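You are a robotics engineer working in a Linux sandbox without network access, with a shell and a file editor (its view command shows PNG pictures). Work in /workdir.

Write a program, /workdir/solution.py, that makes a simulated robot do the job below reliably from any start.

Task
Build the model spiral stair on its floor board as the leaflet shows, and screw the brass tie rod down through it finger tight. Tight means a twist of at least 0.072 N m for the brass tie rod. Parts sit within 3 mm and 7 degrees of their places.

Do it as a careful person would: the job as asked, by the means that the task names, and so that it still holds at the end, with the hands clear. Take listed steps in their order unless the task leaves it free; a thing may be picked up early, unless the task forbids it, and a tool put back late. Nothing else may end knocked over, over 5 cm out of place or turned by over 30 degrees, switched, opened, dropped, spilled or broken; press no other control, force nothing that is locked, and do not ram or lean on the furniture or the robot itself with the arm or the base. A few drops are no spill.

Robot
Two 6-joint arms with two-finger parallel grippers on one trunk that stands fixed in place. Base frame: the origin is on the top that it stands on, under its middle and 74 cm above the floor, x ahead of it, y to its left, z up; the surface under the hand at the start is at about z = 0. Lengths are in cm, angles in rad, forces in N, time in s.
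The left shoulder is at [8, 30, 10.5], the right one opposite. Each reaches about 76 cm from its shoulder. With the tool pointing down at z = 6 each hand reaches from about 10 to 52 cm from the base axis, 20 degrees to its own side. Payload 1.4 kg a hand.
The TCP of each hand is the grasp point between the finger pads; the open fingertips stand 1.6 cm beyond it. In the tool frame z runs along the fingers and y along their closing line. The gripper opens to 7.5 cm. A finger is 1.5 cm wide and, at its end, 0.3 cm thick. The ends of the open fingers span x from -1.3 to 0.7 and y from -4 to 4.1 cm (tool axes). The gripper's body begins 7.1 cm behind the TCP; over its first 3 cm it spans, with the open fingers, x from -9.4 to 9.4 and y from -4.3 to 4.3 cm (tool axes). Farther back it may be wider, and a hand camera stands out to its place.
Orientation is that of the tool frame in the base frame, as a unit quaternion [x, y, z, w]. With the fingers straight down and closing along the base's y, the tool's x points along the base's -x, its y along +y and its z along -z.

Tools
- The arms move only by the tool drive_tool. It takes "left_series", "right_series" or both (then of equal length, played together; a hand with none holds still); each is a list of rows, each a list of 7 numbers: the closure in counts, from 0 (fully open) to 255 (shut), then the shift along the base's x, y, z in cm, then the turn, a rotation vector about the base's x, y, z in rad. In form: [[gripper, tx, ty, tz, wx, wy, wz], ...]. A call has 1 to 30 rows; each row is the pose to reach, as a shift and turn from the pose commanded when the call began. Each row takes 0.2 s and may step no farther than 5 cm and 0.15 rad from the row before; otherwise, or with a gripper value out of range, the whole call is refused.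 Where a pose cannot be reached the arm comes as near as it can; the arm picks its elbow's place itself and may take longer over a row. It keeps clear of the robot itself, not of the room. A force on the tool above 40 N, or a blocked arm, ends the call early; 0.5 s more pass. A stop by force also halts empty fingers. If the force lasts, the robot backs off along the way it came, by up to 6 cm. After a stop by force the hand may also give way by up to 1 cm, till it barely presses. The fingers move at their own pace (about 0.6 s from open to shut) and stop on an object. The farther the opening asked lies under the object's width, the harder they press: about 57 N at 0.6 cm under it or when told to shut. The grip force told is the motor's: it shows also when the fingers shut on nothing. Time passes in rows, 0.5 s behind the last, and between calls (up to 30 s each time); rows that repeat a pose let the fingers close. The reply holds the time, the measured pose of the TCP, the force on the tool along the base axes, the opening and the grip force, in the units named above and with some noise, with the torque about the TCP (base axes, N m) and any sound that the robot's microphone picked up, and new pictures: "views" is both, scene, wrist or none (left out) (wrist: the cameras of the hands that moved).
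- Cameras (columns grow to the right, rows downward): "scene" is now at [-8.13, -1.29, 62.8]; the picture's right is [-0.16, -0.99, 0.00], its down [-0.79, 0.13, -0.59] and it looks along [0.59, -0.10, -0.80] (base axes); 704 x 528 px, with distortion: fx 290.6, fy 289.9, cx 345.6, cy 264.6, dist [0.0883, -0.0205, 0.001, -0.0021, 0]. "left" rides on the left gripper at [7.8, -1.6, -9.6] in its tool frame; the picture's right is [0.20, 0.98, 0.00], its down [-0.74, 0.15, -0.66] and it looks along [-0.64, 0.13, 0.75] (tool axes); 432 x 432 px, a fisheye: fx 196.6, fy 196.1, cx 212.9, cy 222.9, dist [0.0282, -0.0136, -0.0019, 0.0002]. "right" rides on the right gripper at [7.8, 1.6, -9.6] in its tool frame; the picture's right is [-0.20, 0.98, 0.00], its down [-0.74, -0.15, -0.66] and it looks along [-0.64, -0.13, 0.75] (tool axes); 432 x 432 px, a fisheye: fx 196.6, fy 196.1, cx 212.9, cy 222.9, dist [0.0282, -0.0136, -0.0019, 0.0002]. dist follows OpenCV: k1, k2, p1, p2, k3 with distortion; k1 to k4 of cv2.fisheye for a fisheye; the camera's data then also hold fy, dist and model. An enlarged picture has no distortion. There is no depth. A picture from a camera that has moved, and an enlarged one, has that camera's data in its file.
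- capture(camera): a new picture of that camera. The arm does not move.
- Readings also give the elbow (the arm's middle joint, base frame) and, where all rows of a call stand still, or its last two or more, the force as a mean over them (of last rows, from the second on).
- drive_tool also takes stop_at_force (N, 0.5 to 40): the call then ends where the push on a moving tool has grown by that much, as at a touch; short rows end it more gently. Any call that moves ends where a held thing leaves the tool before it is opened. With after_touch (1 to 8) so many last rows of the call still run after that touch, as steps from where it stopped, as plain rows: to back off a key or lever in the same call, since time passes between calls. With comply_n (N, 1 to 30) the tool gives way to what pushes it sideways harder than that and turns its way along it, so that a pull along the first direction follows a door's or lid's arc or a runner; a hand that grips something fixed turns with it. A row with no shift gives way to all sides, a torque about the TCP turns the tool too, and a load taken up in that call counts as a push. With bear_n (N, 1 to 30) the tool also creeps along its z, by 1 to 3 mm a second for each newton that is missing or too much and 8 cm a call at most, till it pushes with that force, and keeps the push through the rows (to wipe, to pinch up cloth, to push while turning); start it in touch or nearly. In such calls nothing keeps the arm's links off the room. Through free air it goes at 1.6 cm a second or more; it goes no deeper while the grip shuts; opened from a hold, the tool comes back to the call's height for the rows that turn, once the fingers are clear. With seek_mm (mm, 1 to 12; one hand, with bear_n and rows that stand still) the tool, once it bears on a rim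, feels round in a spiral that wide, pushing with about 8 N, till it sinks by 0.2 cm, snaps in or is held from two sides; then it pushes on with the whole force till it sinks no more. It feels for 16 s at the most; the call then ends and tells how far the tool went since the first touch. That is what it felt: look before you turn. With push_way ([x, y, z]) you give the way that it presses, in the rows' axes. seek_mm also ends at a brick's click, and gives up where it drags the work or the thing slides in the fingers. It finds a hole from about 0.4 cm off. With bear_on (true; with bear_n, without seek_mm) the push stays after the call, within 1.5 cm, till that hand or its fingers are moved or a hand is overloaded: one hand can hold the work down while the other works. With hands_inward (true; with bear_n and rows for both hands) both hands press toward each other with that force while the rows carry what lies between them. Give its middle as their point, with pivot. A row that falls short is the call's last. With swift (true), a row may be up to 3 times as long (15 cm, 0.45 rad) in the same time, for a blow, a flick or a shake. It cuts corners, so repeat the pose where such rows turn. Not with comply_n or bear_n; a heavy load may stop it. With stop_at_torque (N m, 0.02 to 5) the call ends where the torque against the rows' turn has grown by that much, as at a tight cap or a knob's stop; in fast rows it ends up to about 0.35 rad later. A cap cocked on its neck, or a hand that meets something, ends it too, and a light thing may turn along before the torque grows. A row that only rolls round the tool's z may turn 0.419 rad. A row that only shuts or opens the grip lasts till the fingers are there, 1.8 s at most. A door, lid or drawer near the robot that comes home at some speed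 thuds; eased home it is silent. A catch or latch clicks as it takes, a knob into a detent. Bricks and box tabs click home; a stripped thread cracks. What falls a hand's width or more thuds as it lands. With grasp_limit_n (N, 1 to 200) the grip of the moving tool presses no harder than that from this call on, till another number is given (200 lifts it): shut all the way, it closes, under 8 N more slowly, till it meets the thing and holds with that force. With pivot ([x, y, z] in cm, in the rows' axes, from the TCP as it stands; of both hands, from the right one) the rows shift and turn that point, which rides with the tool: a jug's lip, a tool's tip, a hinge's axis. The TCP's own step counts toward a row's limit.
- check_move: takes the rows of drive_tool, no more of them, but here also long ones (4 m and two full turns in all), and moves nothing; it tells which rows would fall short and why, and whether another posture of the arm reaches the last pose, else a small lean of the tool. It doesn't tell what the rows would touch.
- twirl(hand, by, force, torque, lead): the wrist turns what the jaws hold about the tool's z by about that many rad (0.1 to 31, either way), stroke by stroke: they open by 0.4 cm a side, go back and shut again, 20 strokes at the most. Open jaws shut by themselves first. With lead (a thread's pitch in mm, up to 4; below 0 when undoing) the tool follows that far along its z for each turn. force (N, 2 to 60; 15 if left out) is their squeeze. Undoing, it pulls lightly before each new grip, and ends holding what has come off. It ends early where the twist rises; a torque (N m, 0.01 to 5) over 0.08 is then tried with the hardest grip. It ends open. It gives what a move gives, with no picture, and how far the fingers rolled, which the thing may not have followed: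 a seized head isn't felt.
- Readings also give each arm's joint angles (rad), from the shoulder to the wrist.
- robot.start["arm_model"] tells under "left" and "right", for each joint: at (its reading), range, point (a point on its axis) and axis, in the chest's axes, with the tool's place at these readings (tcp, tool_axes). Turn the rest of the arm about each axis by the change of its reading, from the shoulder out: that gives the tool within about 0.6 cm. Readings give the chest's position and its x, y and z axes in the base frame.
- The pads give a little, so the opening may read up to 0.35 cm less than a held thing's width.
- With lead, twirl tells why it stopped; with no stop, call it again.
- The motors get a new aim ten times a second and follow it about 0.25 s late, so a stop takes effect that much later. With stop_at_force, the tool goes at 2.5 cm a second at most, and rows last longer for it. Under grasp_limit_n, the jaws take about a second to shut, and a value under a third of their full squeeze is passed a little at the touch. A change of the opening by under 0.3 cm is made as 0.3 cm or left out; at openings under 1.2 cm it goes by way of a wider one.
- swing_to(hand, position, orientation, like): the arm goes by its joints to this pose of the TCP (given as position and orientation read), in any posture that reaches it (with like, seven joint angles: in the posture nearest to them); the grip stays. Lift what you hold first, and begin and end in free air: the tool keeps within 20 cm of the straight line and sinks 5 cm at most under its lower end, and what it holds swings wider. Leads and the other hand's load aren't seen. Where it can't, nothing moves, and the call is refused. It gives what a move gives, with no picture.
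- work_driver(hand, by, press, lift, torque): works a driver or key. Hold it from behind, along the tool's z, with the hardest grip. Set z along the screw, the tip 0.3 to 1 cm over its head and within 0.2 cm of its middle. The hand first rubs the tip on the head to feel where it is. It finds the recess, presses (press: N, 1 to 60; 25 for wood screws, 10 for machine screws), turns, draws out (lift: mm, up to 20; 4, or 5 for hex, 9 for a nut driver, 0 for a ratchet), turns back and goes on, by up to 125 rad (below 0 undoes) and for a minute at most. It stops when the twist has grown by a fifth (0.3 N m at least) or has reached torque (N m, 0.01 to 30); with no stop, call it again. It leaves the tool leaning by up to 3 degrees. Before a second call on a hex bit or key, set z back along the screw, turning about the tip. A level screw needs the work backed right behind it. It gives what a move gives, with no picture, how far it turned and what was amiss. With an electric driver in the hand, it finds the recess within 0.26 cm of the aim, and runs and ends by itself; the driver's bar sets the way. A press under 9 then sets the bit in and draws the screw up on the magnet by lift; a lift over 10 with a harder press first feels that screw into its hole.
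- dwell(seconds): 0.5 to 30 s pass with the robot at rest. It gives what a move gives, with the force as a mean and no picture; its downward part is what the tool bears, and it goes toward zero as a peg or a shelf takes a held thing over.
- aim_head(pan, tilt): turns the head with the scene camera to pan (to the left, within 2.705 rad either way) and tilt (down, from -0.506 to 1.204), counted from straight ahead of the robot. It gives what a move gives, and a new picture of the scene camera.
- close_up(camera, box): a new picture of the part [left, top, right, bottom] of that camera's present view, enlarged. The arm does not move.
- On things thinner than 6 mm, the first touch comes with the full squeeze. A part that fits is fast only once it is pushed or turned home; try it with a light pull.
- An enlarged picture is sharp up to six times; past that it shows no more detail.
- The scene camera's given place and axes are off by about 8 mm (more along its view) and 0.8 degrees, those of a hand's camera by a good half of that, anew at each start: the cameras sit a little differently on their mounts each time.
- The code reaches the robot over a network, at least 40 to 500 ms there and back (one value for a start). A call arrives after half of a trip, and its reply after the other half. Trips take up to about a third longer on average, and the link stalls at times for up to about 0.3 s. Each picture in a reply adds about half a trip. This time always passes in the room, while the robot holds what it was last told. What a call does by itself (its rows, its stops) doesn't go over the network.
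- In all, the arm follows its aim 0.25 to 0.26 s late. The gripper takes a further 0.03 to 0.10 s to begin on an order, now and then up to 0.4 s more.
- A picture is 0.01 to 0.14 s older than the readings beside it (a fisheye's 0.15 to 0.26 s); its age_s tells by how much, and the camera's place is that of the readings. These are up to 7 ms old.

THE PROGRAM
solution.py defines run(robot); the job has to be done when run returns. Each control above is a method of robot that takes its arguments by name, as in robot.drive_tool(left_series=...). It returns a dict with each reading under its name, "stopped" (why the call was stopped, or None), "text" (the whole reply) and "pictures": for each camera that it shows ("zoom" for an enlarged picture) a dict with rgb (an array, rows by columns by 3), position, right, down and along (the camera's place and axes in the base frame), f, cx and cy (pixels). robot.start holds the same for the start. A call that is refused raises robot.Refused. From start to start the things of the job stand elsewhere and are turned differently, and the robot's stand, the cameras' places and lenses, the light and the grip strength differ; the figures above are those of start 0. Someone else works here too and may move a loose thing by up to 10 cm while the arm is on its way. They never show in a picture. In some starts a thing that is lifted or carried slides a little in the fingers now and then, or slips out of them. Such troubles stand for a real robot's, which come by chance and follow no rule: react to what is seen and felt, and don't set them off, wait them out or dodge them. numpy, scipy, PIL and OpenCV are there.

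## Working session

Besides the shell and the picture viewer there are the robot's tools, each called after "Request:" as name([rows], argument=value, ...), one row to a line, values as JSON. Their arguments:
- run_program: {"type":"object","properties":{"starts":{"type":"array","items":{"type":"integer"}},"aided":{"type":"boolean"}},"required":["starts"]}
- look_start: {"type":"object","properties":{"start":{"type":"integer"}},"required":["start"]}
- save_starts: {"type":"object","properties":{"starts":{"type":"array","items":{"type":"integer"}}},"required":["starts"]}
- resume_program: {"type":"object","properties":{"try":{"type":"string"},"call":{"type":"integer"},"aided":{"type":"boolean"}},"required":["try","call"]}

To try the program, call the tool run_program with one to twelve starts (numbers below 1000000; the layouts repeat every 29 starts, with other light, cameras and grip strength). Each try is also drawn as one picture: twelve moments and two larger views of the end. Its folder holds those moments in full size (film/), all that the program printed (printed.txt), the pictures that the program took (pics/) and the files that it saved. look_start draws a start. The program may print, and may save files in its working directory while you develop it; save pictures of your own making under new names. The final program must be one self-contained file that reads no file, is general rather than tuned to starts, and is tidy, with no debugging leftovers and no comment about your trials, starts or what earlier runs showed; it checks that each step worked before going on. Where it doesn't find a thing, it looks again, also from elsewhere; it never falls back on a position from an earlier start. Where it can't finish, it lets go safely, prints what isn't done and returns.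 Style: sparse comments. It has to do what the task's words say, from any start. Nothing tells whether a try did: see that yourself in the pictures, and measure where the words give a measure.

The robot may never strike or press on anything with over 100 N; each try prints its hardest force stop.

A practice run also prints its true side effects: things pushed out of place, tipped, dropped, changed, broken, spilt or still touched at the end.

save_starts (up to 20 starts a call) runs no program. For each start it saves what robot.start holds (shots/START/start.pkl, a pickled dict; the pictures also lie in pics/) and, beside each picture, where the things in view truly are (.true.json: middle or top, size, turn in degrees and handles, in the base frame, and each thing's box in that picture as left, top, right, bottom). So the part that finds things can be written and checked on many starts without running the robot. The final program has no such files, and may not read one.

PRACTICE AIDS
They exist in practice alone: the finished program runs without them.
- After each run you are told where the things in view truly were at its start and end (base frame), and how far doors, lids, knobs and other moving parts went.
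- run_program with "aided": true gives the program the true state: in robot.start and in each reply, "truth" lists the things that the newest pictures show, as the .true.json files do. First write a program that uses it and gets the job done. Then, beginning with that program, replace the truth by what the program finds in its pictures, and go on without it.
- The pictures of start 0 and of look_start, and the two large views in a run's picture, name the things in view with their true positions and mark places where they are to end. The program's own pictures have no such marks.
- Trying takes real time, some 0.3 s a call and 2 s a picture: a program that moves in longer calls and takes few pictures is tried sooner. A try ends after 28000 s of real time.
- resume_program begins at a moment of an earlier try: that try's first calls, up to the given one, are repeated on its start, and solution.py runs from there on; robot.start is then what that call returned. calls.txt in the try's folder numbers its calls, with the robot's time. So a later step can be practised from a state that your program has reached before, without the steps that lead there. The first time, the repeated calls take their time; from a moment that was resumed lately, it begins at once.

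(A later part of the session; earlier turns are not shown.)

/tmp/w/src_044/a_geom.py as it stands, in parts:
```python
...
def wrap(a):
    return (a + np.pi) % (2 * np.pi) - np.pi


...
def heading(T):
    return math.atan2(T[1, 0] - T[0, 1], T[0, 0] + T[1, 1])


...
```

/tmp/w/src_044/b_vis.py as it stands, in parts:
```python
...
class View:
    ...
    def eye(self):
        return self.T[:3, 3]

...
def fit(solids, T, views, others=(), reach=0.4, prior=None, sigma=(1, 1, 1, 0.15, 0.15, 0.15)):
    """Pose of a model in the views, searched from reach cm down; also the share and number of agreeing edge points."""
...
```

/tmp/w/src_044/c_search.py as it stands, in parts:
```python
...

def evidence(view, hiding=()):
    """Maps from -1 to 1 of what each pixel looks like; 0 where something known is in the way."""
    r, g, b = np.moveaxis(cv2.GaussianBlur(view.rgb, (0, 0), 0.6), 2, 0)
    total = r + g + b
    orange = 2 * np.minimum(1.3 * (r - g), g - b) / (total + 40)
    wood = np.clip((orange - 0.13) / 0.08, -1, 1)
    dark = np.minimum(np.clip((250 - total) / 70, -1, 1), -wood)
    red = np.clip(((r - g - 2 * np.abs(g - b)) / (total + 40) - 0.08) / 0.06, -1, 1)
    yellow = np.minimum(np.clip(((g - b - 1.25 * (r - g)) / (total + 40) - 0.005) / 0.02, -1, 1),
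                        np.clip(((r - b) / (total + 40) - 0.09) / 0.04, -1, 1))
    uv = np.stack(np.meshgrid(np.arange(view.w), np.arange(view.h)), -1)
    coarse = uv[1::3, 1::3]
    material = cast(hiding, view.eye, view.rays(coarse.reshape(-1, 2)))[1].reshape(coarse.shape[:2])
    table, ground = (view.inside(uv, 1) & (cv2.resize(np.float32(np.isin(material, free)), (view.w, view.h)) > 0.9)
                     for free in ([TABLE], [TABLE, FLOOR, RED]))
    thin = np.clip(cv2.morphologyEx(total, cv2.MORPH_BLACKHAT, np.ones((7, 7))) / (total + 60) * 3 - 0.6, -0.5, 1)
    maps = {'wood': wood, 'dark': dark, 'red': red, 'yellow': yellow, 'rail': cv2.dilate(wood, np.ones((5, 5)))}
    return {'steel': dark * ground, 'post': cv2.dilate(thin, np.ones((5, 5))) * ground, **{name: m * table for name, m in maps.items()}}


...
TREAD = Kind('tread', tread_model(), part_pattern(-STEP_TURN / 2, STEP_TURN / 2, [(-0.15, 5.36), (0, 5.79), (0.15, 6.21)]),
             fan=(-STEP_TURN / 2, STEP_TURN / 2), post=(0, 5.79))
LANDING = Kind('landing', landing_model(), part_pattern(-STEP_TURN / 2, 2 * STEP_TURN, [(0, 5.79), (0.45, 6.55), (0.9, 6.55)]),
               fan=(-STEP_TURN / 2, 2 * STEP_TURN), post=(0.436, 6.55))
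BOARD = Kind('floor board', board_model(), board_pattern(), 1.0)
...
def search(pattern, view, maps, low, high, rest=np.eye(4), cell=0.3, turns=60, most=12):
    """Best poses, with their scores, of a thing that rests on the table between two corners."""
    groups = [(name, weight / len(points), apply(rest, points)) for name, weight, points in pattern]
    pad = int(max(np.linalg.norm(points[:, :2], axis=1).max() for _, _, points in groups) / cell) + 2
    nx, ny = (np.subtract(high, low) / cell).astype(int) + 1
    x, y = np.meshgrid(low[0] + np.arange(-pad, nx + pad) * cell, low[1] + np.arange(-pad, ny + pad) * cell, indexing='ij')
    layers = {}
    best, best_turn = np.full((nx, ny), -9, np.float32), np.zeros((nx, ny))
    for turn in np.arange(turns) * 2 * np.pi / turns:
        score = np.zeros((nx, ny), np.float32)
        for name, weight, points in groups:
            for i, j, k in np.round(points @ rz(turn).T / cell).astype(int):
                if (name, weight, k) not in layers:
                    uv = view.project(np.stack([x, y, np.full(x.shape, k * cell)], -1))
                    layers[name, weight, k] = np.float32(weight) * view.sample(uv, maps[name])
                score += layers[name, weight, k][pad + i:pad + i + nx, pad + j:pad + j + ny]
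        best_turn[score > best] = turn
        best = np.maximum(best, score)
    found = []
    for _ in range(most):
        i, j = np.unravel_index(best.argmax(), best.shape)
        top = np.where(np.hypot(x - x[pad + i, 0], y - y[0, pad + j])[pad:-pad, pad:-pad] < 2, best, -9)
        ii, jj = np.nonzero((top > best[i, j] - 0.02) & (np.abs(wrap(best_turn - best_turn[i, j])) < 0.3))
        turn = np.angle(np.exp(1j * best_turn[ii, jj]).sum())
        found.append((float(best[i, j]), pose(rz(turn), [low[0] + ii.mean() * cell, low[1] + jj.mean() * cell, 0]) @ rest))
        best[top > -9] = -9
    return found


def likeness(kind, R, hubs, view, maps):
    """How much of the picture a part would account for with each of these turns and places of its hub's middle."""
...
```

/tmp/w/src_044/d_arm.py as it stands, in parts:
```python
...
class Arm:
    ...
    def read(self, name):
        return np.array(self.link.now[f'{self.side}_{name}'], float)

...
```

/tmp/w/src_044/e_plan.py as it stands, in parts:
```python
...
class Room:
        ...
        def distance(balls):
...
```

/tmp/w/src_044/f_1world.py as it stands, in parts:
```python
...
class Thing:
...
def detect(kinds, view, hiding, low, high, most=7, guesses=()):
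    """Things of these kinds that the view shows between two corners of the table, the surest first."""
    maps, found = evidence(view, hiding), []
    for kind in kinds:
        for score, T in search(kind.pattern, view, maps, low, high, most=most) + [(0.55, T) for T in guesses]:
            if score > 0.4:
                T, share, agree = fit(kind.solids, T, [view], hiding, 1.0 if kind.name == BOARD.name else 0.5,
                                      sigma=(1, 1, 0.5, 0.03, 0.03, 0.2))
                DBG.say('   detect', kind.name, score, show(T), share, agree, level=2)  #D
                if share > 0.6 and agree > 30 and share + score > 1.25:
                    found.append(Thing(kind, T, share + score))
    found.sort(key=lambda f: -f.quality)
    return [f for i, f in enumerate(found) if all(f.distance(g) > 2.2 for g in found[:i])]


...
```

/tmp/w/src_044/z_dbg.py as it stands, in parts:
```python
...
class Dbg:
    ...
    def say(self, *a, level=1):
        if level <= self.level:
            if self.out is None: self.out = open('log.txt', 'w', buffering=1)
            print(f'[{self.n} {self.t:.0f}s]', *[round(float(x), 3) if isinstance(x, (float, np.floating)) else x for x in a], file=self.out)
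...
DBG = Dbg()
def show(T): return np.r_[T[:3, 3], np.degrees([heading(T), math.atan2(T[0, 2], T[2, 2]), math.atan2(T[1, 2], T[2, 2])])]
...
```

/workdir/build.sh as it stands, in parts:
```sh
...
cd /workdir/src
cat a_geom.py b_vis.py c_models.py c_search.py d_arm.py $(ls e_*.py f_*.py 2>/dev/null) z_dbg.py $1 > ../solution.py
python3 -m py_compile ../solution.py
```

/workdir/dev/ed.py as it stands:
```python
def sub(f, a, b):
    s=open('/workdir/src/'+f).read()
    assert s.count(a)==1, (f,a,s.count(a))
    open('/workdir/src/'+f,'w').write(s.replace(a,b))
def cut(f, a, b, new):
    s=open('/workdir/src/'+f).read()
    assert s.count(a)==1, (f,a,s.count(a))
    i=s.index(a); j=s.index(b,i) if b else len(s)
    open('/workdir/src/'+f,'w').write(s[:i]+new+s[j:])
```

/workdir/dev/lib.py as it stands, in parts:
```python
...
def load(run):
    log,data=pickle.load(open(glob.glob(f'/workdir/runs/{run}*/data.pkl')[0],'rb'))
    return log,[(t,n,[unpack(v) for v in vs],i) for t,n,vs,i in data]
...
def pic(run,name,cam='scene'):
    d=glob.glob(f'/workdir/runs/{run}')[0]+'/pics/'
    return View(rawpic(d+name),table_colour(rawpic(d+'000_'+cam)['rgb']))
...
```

```bash
cd /workdir && cat > /tmp/w/e1.py <<'E'
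exec(open('/workdir/dev/ed.py').read())
sub('c_search.py','''def evidence(view, hiding=()):
    """Maps from -1 to 1 of what each pixel looks like; 0 where something known is in the way."""''','''def evidence(view, hiding=(), glare=False):
    """Maps from -1 to 1 of what each pixel looks like; 0 where something known is in the way. Glare pales wood and black."""''')
sub('c_search.py','''    wood = np.clip((orange - 0.13) / 0.08, -1, 1)
    dark = np.minimum(np.clip((250 - total) / 70, -1, 1), -wood)
''','''    wood = np.clip((orange - 0.055) / 0.035 if glare else (orange - 0.13) / 0.08, -1, 1)
    dark = np.minimum(np.clip(((420 if glare else 250) - total) / 70, -1, 1), -wood)
''')
cut('f_1world.py','''    maps, found = evidence(view, hiding), []
    for kind in kinds:
        for score, T in search(kind.pattern''','''    found.sort(key=lambda f: -f.quality)''','''    found = []
    for glare, least in ((False, 0.6), (True, 0.8)):
        maps = evidence(view, hiding + [f.body for f in found if f.quality > 1.7], glare)
        for kind in kinds:
            for score, T in search(kind.pattern, view, maps, low, high, most=most) + [(0.55, T) for T in guesses if not glare]:
                if score > 0.4:
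                    T, share, agree = fit(kind.solids, T, [view], hiding, 1.0 if kind.name == BOARD.name else 0.5,
                                          sigma=(1, 1, 0.5, 0.03, 0.03, 0.2))
                    DBG.say('   detect', glare, kind.name, score, show(T), share, agree, level=2)  #D
                    if share > least and agree > 30 and share + score > 1.25:
                        found.append(Thing(kind, T, share + score))
''')
E
cat dev/ed.py; python3 /tmp/w/e1.py; sed -n 38,58p src/f_1world.py; ls runs/044_start123 | grep -v jpg | grep -v state; cat runs/044_start123/pics/022_zoom.json
```

```text
def sub(f, a, b):
    s=open('/workdir/src/'+f).read()
    assert s.count(a)==1, (f,a,s.count(a))
    open('/workdir/src/'+f,'w').write(s.replace(a,b))
def cut(f, a, b, new):
    s=open('/workdir/src/'+f).read()
    assert s.count(a)==1, (f,a,s.count(a))
    i=s.index(a); j=s.index(b,i) if b else len(s)
    open('/workdir/src/'+f,'w').write(s[:i]+new+s[j:])

def detect(kinds, view, hiding, low, high, most=7, guesses=()):
    """Things of these kinds that the view shows between two corners of the table, the surest first."""
    found = []
    for glare, least in ((False, 0.6), (True, 0.8)):
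        maps = evidence(view, hiding + [f.body for f in found if f.quality > 1.7], glare)
        for kind in kinds:
            for score, T in search(kind.pattern, view, maps, low, high, most=most) + [(0.55, T) for T in guesses if not glare]:
                if score > 0.4:
                    T, share, agree = fit(kind.solids, T, [view], hiding, 1.0 if kind.name == BOARD.name else 0.5,
                                          sigma=(1, 1, 0.5, 0.03, 0.03, 0.2))
                    DBG.say('   detect', glare, kind.name, score, show(T), share, agree, level=2)  #D
                    if share > least and agree > 30 and share + score > 1.25:
                        found.append(Thing(kind, T, share + score))
    found.sort(key=lambda f: -f.quality)
    return [f for i, f in enumerate(found) if all(f.distance(g) > 2.2 for g in found[:i])]


def recognise(kinds, view, hiding, place, guesses=()):
    """The part that lies anyhow near this place of an enlarged view, or None."""
    maps, best = evidence(view, hiding), (0, None)
calls.txt
data.pkl
film
film.png
log.txt
pics
printed.txt
solution.py
{"position": [-8.46, 0.0, 62.3], "right": [-0.0001, -1.0, 0.0], "down": [-0.8413, 0.0001, -0.5406], "along": [0.5406, 0.0, -0.8413], "f": 854.0, "cx": 700.3, "cy": 48.9, "age_s": 0.031}
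```

```bash
cd /workdir && cat > dev/an61.py <<'E'
exec(open('/workdir/dev/lib.py').read())
DBG.level=0
runs=sys.argv[1:]
seen=set()
for run in runs:
    d='/workdir/runs/'+run+'/pics/'
    zs=[f[:-5] for f in sorted(os.listdir(d)) if f.endswith('zoom.json') and int(f.split('_')[0])<30 and json.load(open(d+f))['position'][2]>50]
    zs=zs[-6:]
    allf=[]
    t0=time.time()
    for z in zs:
        v=pic(run,z)
        rays=v.rays(np.array([[0,0],[v.w,0],[0,v.h],[v.w,v.h]],float)); P=v.eye+rays*(-v.eye[2]/rays[:,2:])
        low=np.maximum(P[:,:2].min(0),[0,-70]); high=np.minimum(P[:,:2].max(0),[54,70])
        log=[]
        DBG.say=lambda *a,**k: log.append(a)
        found=detect([TREAD,LANDING],v,[],low,high)
        old=[(a[3]+a[5],a[2],a[4]) for a in log if not a[1] and a[5]>0.6 and a[6]>30 and a[3]+a[5]>1.25]
        for f in found:
            o=[x for x in old if np.hypot(*(x[2][:2]-f.T[:2,3]))<2.2]
            o=max(o,key=lambda x:x[0]) if o else None
            allf.append((f,o,z))
    best=[]
    for f,o,z in sorted(allf,key=lambda a:-a[0].quality):
        if all(f.distance(g)>2.2 for g,_,_ in best): best.append((f,o,z))
    olds=[o for _,o,_ in allf if o]
    print(run,len(best),'landings',sum(f.kind is LANDING for f,_,_ in best),'min q %.2f'%min(f.quality for f,_,_ in best),'t %.0f'%(time.time()-t0))
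    for f,o,z in best:
        oo=[x for x in olds if np.hypot(*(x[2][:2]-f.T[:2,3]))<2.2]
        oo=max(oo,key=lambda x:x[0]) if oo else None
        if oo is None or oo[1]!=f.kind.name or oo[0]<1.5 or abs(wrap(math.radians(oo[2][3])-heading(f.T)))>0.1: print('    ',z,f.kind.name,show(f.T),'%.2f'%f.quality,oo and ('%.2f'%oo[0],oo[1],oo[2][3].round()))
    sys.stdout.flush()
E
(python3 dev/an61.py $(ls runs | grep 044_) > /tmp/w/a1.txt 2>&1 &) ; python3 dev/an61.py $(ls runs | grep 041_) > /tmp/w/a2.txt 2>&1; sleep 20; cat /tmp/w/a1.txt /tmp/w/a2.txt
```

```text
044_start116 9 landings 0 min q 1.80 t 5
044_start117 10 landings 1 min q 1.34 t 4
     022_zoom tread [  19.17   37.4     0.03 -137.25    0.4     0.59] 1.34 ('1.34', 'tread', np.float64(-137.0))
044_start118 9 landings 1 min q 1.72 t 5
044_start119 10 landings 1 min q 1.86 t 4
     022_zoom tread [ 7.94 -6.46  0.57 90.97 -0.09 -0.05] 1.86 ('1.43', 'tread', np.float64(91.0))
044_start120 10 landings 1 min q 1.65 t 4
     022_zoom tread [   6.62   11.16    0.45 -173.47   -0.11    1.04] 1.98 ('1.44', 'tread', np.float64(-174.0))
044_start121 10 landings 1 min q 1.75 t 5
044_start122 9 landings 1 min q 1.49 t 4
     024_zoom tread [  48.64   13.9    -0.05 -102.72    0.05    0.79] 1.49 ('1.49', 'tread', np.float64(-103.0))
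044_start123 10 landings 1 min q 1.92 t 5
     022_zoom tread [  4.62  10.21   0.28 101.87   0.19   0.42] 1.96 None
     021_zoom tread [  9.97 -12.66   0.49 171.44  -0.02  -0.19] 1.93 None
044_start124 10 landings 1 min q 1.82 t 5
044_start125 9 landings 1 min q 1.81 t 5
044_start126 9 landings 1 min q 1.79 t 4
044_start127 10 landings 1 min q 1.66 t 4
041_start100 10 landings 1 min q 1.81 t 4
     021_zoom tread [  12.45   -1.45   -0.34 -143.16    0.11   -0.17] 1.93 ('1.49', 'tread', np.float64(-143.0))
     025_zoom tread [ 39.52  22.24  -0.45 126.46   0.05  -0.55] 1.81 None
041_start101 10 landings 1 min q 1.83 t 4
     021_zoom tread [ 12.46  -1.57  -0.41 138.51   0.33  -0.35] 1.94 ('1.43', 'tread', np.float64(139.0))
041_start102 9 landings 1 min q 1.78 t 5
041_start103 9 landings 1 min q 1.25 t 5
     025_zoom tread [45.53 24.3   0.11 61.6  -0.03  0.01] 1.25 ('1.25', 'tread', np.float64(62.0))
041_start104 9 landings 1 min q 1.84 t 5
041_start105 9 landings 1 min q 1.87 t 4
041_start106 6 landings 1 min q 1.84 t 5
041_start107 10 landings 1 min q 1.85 t 5
041_start108 10 landings 1 min q 1.58 t 5
     024_zoom tread [42.33 -1.53  0.33 16.42  0.29 -0.34] 1.58 None
041_start109 10 landings 1 min q 1.87 t 4
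041_start23 9 landings 1 min q 1.43 t 4
     024_zoom tread [ 46.33 -16.67  -0.06  90.76   0.33   0.15] 1.43 ('1.43', 'tread', np.float64(91.0))
041_start26 7 landings 1 min q 1.41 t 4
     022_zoom tread [16.35 34.03  0.47 97.88  0.27  0.42] 1.41 ('1.41', 'tread', np.float64(98.0))
```

```bash
cd /workdir && grep -E "parts|new part" runs/041_start100/log.txt | head -3; grep -E "parts|new part" runs/041_start108/log.txt | head -3; (python3 dev/an61.py $(ls runs | grep -E "^03[0-9]_" | tail -30 | head -15) > /tmp/w/a1.txt 2>&1 &) ; python3 dev/an61.py $(ls runs | grep -E "^03[0-9]_" | tail -15) > /tmp/w/a2.txt 2>&1; sleep 10; cat /tmp/w/a1.txt /tmp/w/a2.txt
```

```text
[23 20s] parts [('t', 30.0, -37.0, 136.0), ('l', 43.0, -14.0, -89.0), ('t', 36.0, -25.0, -44.0), ('t', 47.0, -3.0, -83.0), ('t', 36.0, 10.0, -75.0), ('t', 14.0, 13.0, 115.0), ('t', 30.0, -27.0, 143.0), ('t', 19.0, 5.0, -170.0), ('t', 40.0, 22.0, 126.0), ('t', 13.0, -1.0, -143.0)]
[23 20s] parts [('t', 16.0, -22.0, 75.0), ('l', 46.0, -32.0, -155.0), ('t', 42.0, 10.0, -21.0), ('t', 34.0, -27.0, 159.0), ('t', 22.0, -31.0, 156.0), ('t', 30.0, 12.0, 0.0), ('t', 17.0, 6.0, 31.0), ('t', 12.0, 4.0, 158.0), ('t', 13.0, -1.0, -78.0), ('t', 42.0, -2.0, 16.0)]
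Traceback (most recent call last):
  File "/workdir/dev/an61.py", line 7, in <module>
    zs=[f[:-5] for f in sorted(os.listdir(d)) if f.endswith('zoom.json') and int(f.split('_')[0])<30 and json.load(open(d+f))['position'][2]>50]
                               ~~~~~~~~~~^^^
FileNotFoundError: [Errno 2] No such file or directory: '/workdir/runs/032_start13/pics/'
036_start41 8 landings 1 min q 1.86 t 4
036_start43 10 landings 1 min q 1.71 t 4
036_start45 7 landings 1 min q 1.80 t 4
036_start46 9 landings 1 min q 1.77 t 4
     021_zoom tread [ 6.34 -3.48  0.59 99.25  1.07  1.87] 1.77 ('1.34', 'tread', np.float64(99.0))
037_start19 6 landings 1 min q 1.78 t 4
037_start20 10 landings 1 min q 1.85 t 4
037_start21 10 landings 1 min q 1.48 t 4
     022_zoom tread [ 14.03  -2.46   0.65 -78.27   0.04   0.02] 1.97 None
     025_zoom tread [44.13 -2.97  0.32 16.02  0.99  0.37] 1.48 ('1.34', 'tread', np.float64(16.0))
037_start22 10 landings 1 min q 1.88 t 4
     021_zoom tread [  10.3     6.88   -0.06 -113.2     0.42   -0.01] 1.95 ('1.45', 'tread', np.float64(-113.0))
037_start23 9 landings 1 min q 1.42 t 3
     024_zoom tread [ 46.32 -16.66  -0.04  90.87   0.38   0.2 ] 1.42 ('1.42', 'tread', np.float64(91.0))
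037_start24 10 landings 1 min q 1.87 t 4
037_start25 10 landings 1 min q 1.81 t 3
037_start26 8 landings 1 min q 1.27 t 3
     022_zoom tread [16.32 33.99  0.53 97.79  0.5   0.43] 1.39 ('1.39', 'tread', np.float64(98.0))
     024_zoom tread [  50.73   20.39    0.14 -141.3    -0.64   -0.06] 1.27 ('1.27', 'tread', np.float64(-141.0))
037_start27 10 landings 1 min q 1.58 t 4
037_start28 10 landings 1 min q 1.76 t 3
039_start26 2 landings 0 min q 1.87 t 1
```

```bash
cd /workdir && cat src/d_arm.py
```

```text
# ---------------------------------------------------------------- the arms

OPEN = 3.3


class Chain:
    """Closed-form kinematics of one arm, for single poses or arrays of them."""
    USED = [0, 1, 3, 4, 5, 6]
    MOTOR = np.array([-8.0, 0, 1.4])

    def __init__(self, model, chest):
        self.start = np.array(model['at'])[self.USED]
        self.lo, self.hi = np.array(model['range'])[self.USED].T
        points = np.array(model['point'])[self.USED] + chest
        axes = unit(np.array(model['axis'])[self.USED])
        tool = pose(ortho(np.array(model['tool_axes']).T), np.array(model['tcp']) + chest)
        for j in range(6):
            R = rot(-axes[j] * self.start[j])
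            back = pose(R, points[j] - R @ points[j])
            points[j:], axes[j:], tool = apply(back, points[j:]), axes[j:] @ R.T, back @ tool
        self.sign = round(axes[0, 2])
        self.base = points[0] * [1, 1, 0]
        self.shoulder = (points[1] - self.base) * [1, 0, 1]
        self.upper, self.fore = np.diff(points[1:4], axis=0) * [1, 0, 1]
        self.neck = (points[4] - points[3]) * UP
        self.zero = np.round(tool[:3, :3])
        self.offset = self.zero.T @ (tool[:3, 3] - points[3] - self.neck) * [1, 0, 1]

    def links(self, q):
        """Tool poses, and the places of shoulder, elbow, wrist pitch joint, wrist centre and the motor beside that."""
        q = np.asarray(q, float)
        R = rz(self.sign * q[..., 0])
        joints = [self.base + R @ self.shoulder]
        for j, link in enumerate((self.upper, self.fore, self.neck)):
            R = R @ about(1, q[..., j + 1])
            joints.append(joints[-1] + R @ link)
        joints.append(joints[3] + R @ self.MOTOR)
        R = R @ about(0, self.sign * q[..., 4]) @ about(1, q[..., 5]) @ self.zero
        T = np.zeros(q.shape[:-1] + (4, 4))
        T[..., :3, :3], T[..., :3, 3], T[..., 3, 3] = R, joints[3] + R @ self.offset, 1
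        return T, np.stack(joints, -2)

    def fk(self, q):
        return self.links(q)[0]

    def jacobian(self, q, held=np.eye(4)):
        T = self.fk(q + np.vstack([np.zeros(6), np.eye(6) * 1e-5])) @ held
        spin = T[1:, :3, :3] @ T[0, :3, :3].T
        return np.c_[T[1:, :3, 3] - T[0, :3, 3], spin[:, 2, 1], spin[:, 0, 2], spin[:, 1, 0]].T * 1e5

    def ik(self, T):
        """Elbow-up joint angles; NaN beyond the arm's length."""
        wrist = T[..., :3, 3] - T[..., :3, :3] @ self.offset - self.base
        swing = np.arctan2(wrist[..., 1], wrist[..., 0])
        M = rz(-swing) @ T[..., :3, :3] @ self.zero.T * self.sign
        pitch = np.arctan2(M[..., 0, 1], M[..., 2, 1]) % (2 * np.pi)
        x = np.hypot(wrist[..., 0], wrist[..., 1]) - self.shoulder[0] - self.neck[2] * np.sin(pitch)
        z = wrist[..., 2] - self.shoulder[2] - self.neck[2] * np.cos(pitch)
        a, b = np.linalg.norm(self.upper), np.linalg.norm(self.fore)
        with np.errstate(invalid='ignore'):
            bend = np.arccos((x * x + z * z - a * a - b * b) / (2 * a * b))
        lift = np.arctan2(x, z) - np.arctan2(b * np.sin(bend), a + b * np.cos(bend))
        elbow = bend - math.atan2(self.fore[0], self.fore[2])
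        return np.stack([self.sign * swing, lift, elbow, pitch - lift - elbow,
                         np.arccos(np.clip(M[..., 1, 1] * self.sign, -1, 1)),
                         np.arctan2(M[..., 1, 0], -M[..., 1, 2])], -1)

    def spare(self, q):
        """How far the joints are from their limits and from a stretched elbow."""
        room = np.minimum(q - self.lo, self.hi - q).min(-1)
        return np.nan_to_num(np.minimum(room, q[..., 2] - 0.45), nan=-1.0)


class Link:
    """The robot, with its latest readings."""

    def __init__(self, robot):
        self.robot, self.now = robot, robot.start
        self.white = {camera: table_colour(picture['rgb']) for camera, picture in robot.start['pictures'].items()}

    def call(self, name, **arguments):
        reply = getattr(self.robot, name)(**arguments)
        self.now = {**self.now, **reply}
        DBG.call(name, arguments, reply)  #D
        return reply

    def picture(self, camera, box=None):
        if box is None:
            picture = self.call('capture', camera=camera)['pictures'][camera]
        else:
            picture = self.call('close_up', camera=camera, box=[int(round(b)) for b in box])['pictures']['zoom']
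        return View(picture, self.white[camera])


class Arm:
    FRICTION = np.array([11, 17, 17, 14, 11, 11]) / 1000
    SCATTER = np.array([1.5, 2.5, 2.5, 1.7, 1.2, 1.2]) / 1000
    WRIST = np.array([0, 0, 0, 1, 1, 1])
    SUBSETS = np.array(list(itertools.product([0, 1], repeat=6)), float)

    def __init__(self, link, side):
        self.link, self.side = link, side
        self.chain = Chain(link.now['arm_model'][side], np.array(link.now['chest position']))
        self.aim, self.astray = self.chain.start.copy(), True
        self.closure = 0
        self.slack = np.array([self.FRICTION, self.FRICTION])
        self.mount = np.eye(4)
        self.camera = None
        self.barred, self.caution = [], 1.0
        self.forget()
        out = np.sign(self.chain.base[1]) * 0.95
        self.parked = self.chain.ik(pose(tool_axes(out, 0.45), self.chain.base + polar(29, out, 25)))

    def forget(self):
        """Drops all that sightings have told of the readings' errors."""
        self.postures, self.errors, self.acquainted = np.zeros((0, 6)), np.zeros((0, 6)), False

    def read(self, name):
        return np.array(self.link.now[f'{self.side}_{name}'], float)

    @property
    def gap(self):
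        return float(self.read('finger_gap'))

    @property
    def joints(self):
        """The coarse joint readings, sharpened by the finer reading of the tool's pose."""
        q = self.read('joint angles')[Chain.USED]
        told = pose(Rotation.from_quat(self.read('orientation')).as_matrix(), self.read('position'))
        weight = np.array([100, 100, 100, 1200, 1200, 1200.0])
        J = self.chain.jacobian(q) * weight[:, None]
        return q + np.linalg.solve(J.T @ J + 1500 ** 2 * np.eye(6), J.T @ (between(self.chain.fk(q), told) * weight))

    def error(self, q):
        """What the readings miss in these postures, as a shift and three wrist angles; near the last sighting, that rules."""
        if len(self.errors) == 0:
            return np.zeros(np.shape(q))
        apart = cdist(np.vstack([np.reshape(q, (-1, 6)), self.postures[-1]]), self.postures, 'sqeuclidean')
        weight = 1 / np.square(0.15 + apart)
        mean = weight @ self.errors / weight.sum(1, keepdims=True)
        return (mean + np.exp(-apart[:, -1:] / 0.6) * (self.errors[-1] - mean[-1]))[:-1].reshape(np.shape(q))

    def links(self, q, error=None):
        error = self.error(q) if error is None else error
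        T, joints = self.chain.links(q + error * self.WRIST)
        T[..., :3, 3] += error[..., :3]
        return T, joints + error[..., None, :3]

    @property
    def tool(self):
        return self.links(self.joints)[0]

    def solve(self, T):
        error = np.broadcast_to(self.error(self.joints), T.shape[:-2] + (6,))
        for _ in range(3):
            told = T.copy()
            told[..., :3, 3] -= error[..., :3]
            q = self.chain.ik(told) - error * self.WRIST
            error = self.error(np.nan_to_num(q))
        return q

    def jacobian(self, held=np.eye(4)):
        q = self.joints
        return self.chain.jacobian(q + self.error(q) * self.WRIST, held)

    def bent(self, turn):
        """The tool's pose if the wrist were off by this turn."""
        T, joints = self.links(self.joints)
        return pose(rot(turn), joints[3] - rot(turn) @ joints[3]) @ T

    def doubtful_tool(self):
        """The tool's pose as reckoned, and then as a bent wrist might have it."""
        return [self.bent(turn) for turn in np.vstack([np.zeros(3), ring(0.06, 0, 6), ring(0.11, 0, 10)])]

    def levelled(self, seen):
        """Where a thing seen in the tool's frame is, given that it stands on the table."""
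        return upright(self.bent(rotvec(onto((self.tool @ seen)[:3, 2], UP))) @ seen)

    def anchor(self, seen, known):
        """Notes the error of the readings, from a pose seen in the tool's frame whose true place is known."""
        q, true = self.joints, known @ inv(seen)
        error, spin = self.error(q), self.jacobian()[3:, 3:]
        DBG.anchor(self, q, true)  #D
        for _ in range(3):
            error[3:] += np.linalg.solve(spin, between(self.links(q, error)[0], true)[3:])
        error[:3] += between(self.links(q, error)[0], true)[:3]
        apart = np.abs(self.postures - q).max(1)
        others = apart > np.maximum(0.2, 0.4 * np.linalg.norm((self.errors - error)[:, :3], axis=1))
        self.postures, self.errors = np.vstack([self.postures[others], q]), np.vstack([self.errors[others], error])

    def body(self):
        return gripper_model(round(self.gap, 1)), np.eye(4)

    def rows(self, qs):
        origin = self.chain.fk(self.aim)
        return {self.side + '_series': [[int(self.closure)] + between(origin, T).tolist() for T in self.chain.fk(qs)]}

    def send(self, qs, **options):
        qs = np.vstack([self.aim, np.clip(qs, self.chain.lo + 0.004, self.chain.hi - 0.004)])
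        T = self.chain.fk(qs)
        steps = np.linalg.norm(np.reshape([between(A, B) for A, B in zip(T, T[1:])], (-1, 2, 3)), axis=2) / [4.5, 0.135]
        qs = np.vstack([np.linspace(a, b, 2 + int(step.max()))[1:] for a, b, step in zip(qs, qs[1:], steps)])
        for part in np.split(qs, range(30, len(qs), 30)):
            reply = self.link.call('drive_tool', **self.rows(part), **options)
            stopped, short = reply.get('stopped'), 'out of reach' in reply['text']
            self.aim = self.joints if stopped or short else part[-1]
            if stopped or short or self.astray:
                self.reset_aim()
            if stopped:
                raise Halted(stopped)
            if 'leant on' in reply['text'] or short and np.abs(self.joints - part[-1]).max() > 0.08:
                self.barred.append(part[-1])
                raise Halted('the arm fell short' if short else 'the arm touched something')

    def reset_aim(self):
        """Rows count from the commanded pose, which a stop or a shortfall leaves unknown: commands it outright."""
        q = np.clip(self.aim, self.chain.lo + 0.01, self.chain.hi - 0.01)
        T, self.astray = self.chain.fk(q), True
        with contextlib.suppress(self.link.robot.Refused):
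            self.link.call('swing_to', hand=self.side, position=T[:3, 3].tolist(), like=np.insert(q, 2, 0).tolist(),
                           orientation=Rotation.from_matrix(T[:3, :3]).as_quat().tolist())
            self.aim, self.astray = q, False

    def check(self, corners, play=0.0):
        """Asks whether the robot would let the arm pass through these postures, and stray from the last by some play;
        if not, plans keep away from that one."""
        corners = [self.aim] + list(corners)
        qs = np.vstack([np.linspace(a, b, 1 + min(4, 20 // len(corners)))[1:] for a, b in zip(corners, corners[1:])])
        strays = play * self.caution * np.diag([0.04, 0.025, 0.025, 0.04, 0.04, 0])[:5]
        qs = np.clip(np.vstack([qs, qs[-1] + strays, qs[-1] - strays]), self.chain.lo, self.chain.hi)
        text = self.link.call('check_move', **self.rows(qs))['text']
        if 'would meet' in text:
            DBG.say('check', len(qs), text[:160].replace('\n', ' | '))  #D
            self.barred.append(corners[-1])
            raise Barred('the robot is in its own way')

    def follow(self, qs, rest=True, **options):
        """Leads each joint along the path by its friction; with rest, the command then goes back to the path's end."""
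        qs = np.array(qs)
        before = self.joints
        way, lead = np.zeros(6), []
        for step, whole in zip(np.diff(np.vstack([before, qs]), axis=0), qs - before):
            way = np.where(np.abs(step) > 1e-3 / len(qs), np.sign(step), way)
            lead.append(way * np.where(way > 0, self.slack[0], self.slack[1]))
        rows = qs + lead
        self.send(np.vstack([rows, rows[-1], rows[-1]] + [qs[-1]] * rest), **options)
        return way

    def path(self, corners, speed):
        """Rows through these joint angles, eased in and out."""
        corners = np.array(corners)
        dense = np.vstack([np.linspace(a, b, 12)[:-1] for a, b in zip(corners, corners[1:])] + [corners[-1]])
        T = self.chain.fk(dense)
        turn = np.linalg.norm(np.diff(T[:, :3, :3], axis=0), axis=(1, 2)) / math.sqrt(2)
        shift = np.linalg.norm(np.diff(T[:, :3, 3], axis=0), axis=1)
        length = np.r_[0, np.cumsum(np.maximum(shift / speed, turn / min(0.1, 0.04 * speed)) + 1e-9)]
        count = int(math.ceil(length[-1] + min(2.0, length[-1])))
        pace = np.minimum(np.minimum(np.arange(1, count + 1), np.arange(count, 0, -1)), 3.0)
        at = np.cumsum(pace) / pace.sum() * length[-1]
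        return np.stack([np.interp(at, length, column) for column in dense.T], 1)

    def line(self, goal, speed=2.0):
        start = self.tool
        d = between(start, goal)
        qs = self.solve(np.array([nudge(start, d * s) for s in np.linspace(0, 1, 7)[1:]]))
        if self.chain.spare(qs).min() < -0.005:
            raise Halted('out of reach')
        self.follow(self.path(np.vstack([self.joints, qs]), speed))

    def travel(self, corners, speed=3.5):
        corners = [self.joints] + list(corners)
        self.follow(np.vstack([self.path(leg, speed) for leg in zip(corners, corners[1:])]))

    def settle(self, goal, held=np.eye(4), near=(0.05, 0.05, 0.08), angle=0.014, rounds=5):
        """Creeps up on a pose of the tool, or of what it holds, with short pulses of as few joints as will do; gives what is left."""
        weight = 1 / np.r_[near, np.broadcast_to(angle, 3)]
        for _ in range(rounds):
            q = self.joints
            miss = between(self.tool @ held, goal) * weight
            DBG.say('    settle', miss / weight * [10, 10, 10, 57, 57, 57], level=2)  #D
            if np.abs(miss).max() < 1:
                break
            J = self.jacobian(held) * weight[:, None]
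            Js = J * self.SUBSETS[:, None]
            steps = np.linalg.solve(Js.transpose(0, 2, 1) @ Js + 400 * np.eye(6), (miss @ Js)[..., None])[..., 0]
            cost = np.square(miss - steps @ J.T).sum(1) + self.SUBSETS @ np.square(J * self.SCATTER).sum(0)
            cost += 1e6 * ((steps < 0) & (q + steps < self.chain.lo) | (steps > 0) & (q + steps > self.chain.hi)).any(1)
            step = steps[1 + cost[1:].argmin()]
            step[np.abs(step) < 1e-3] = 0
            self.pulse(q, step / max(1, np.abs(step).sum() / 0.08))
        return between(self.tool @ held, goal)

    def dip(self, held):
        """The joint step that lowers what is held by 1 cm with the shoulder alone, and the shift and turn it gives."""
        column = self.jacobian(held)[:, 1]
        return np.eye(6)[1] / -column[2], column / -column[2]

    def lower(self, held, depth):
        """Lowers (or raises) by the shoulder alone: friction keeps the other joints, and so the line, steady."""
        q, step = self.joints, self.dip(held)[0] * depth
        self.follow([q + step * share for share in (0.5, 1)])
        DBG.say('      lower', depth, step * 1000, 'got', (self.joints - q) * 1000, level=2)  #D

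    def pulse(self, q, step):
        way = self.follow([q + step])
        moved = (self.joints - q) * way
        DBG.say('      pulse', step * 1000, 'got', (self.joints - q) * 1000, 'slack', np.where(way > 0, self.slack[0], self.slack[1]) * np.abs(way) * 1000, level=2)  #D
        short = np.abs(step) - moved
        short = np.where(moved < 7e-4, np.maximum(short, 0.003), 0.6 * short)
        self.slack += np.array([way > 0, way < 0]) * np.clip(short, -0.006, 0.006)
        self.slack = np.clip(self.slack, 0.4 * self.FRICTION, 2 * self.FRICTION)

    def grip(self, gap, force=30):
        """Moves the fingers and waits till they are there, or hold something."""
        self.closure = int(np.clip(round(255 * (1 - gap / 7.5)), 0, 255))
        q = self.joints
        for _ in range(4):
            self.send([q] * 2, grasp_limit_n=force)
            if abs(self.gap - gap) < 0.25 or gap < self.gap and self.read('gripper_force') > 0.6 * force:
                break

    def look(self, points=None, margin=1.15):
        """A picture of the hand camera in the tool's frame, enlarged to take in these points of that frame."""
        box = None
        if points is not None:
            uv = self.camera.project(points)
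            middle = (uv.min(0) + uv.max(0)) / 2 - self.camera.c
            least = 36 * math.cos(min(np.linalg.norm(middle / self.camera.f), 0.95)) ** 2
            half = np.clip(np.ptp(uv, axis=0).max() * margin / 2, least, 130)
            while np.linalg.norm(np.abs(middle) + half) > 1.07 * self.camera.f[0]:
                middle *= 0.99
            middle = np.clip(middle + self.camera.c, half, self.camera.w - half)
            box = np.r_[middle - half, middle + half]
        view = self.link.picture(self.side, box)
        return view.moved(self.mount @ inv(self.chain.fk(self.joints)))

    def closer(self, points, margin=1.15):
        """As look, but in the base frame."""
        return self.look(apply(inv(self.tool), points), margin).moved(self.tool)

    def calibrate(self):
        """Finds where the camera really sits, from the fingers in its pictures."""
        self.camera = self.look()
        for gap, reach in ((None, 1.0), (OPEN, 0.2)):
            if gap is None:
                views = [self.camera]
            else:
                self.grip(gap)
                views = [self.look(), self.look(block([-3, 0.4], [-gap / 2 - 0.5, gap / 2 + 0.5], [-2, 1.6]))]
            F, share, _ = fit(*self.body(), views, (), reach, None, (1, 1, 1, 0.004, 0.004, 0.004))
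            DBG.say('mount', self.side, between(np.eye(4), F) * [1, 1, 1, 57, 57, 57], share)  #D
            if share > 0.5:
                self.mount, self.camera = inv(F) @ self.mount, self.camera.moved(inv(F))
```

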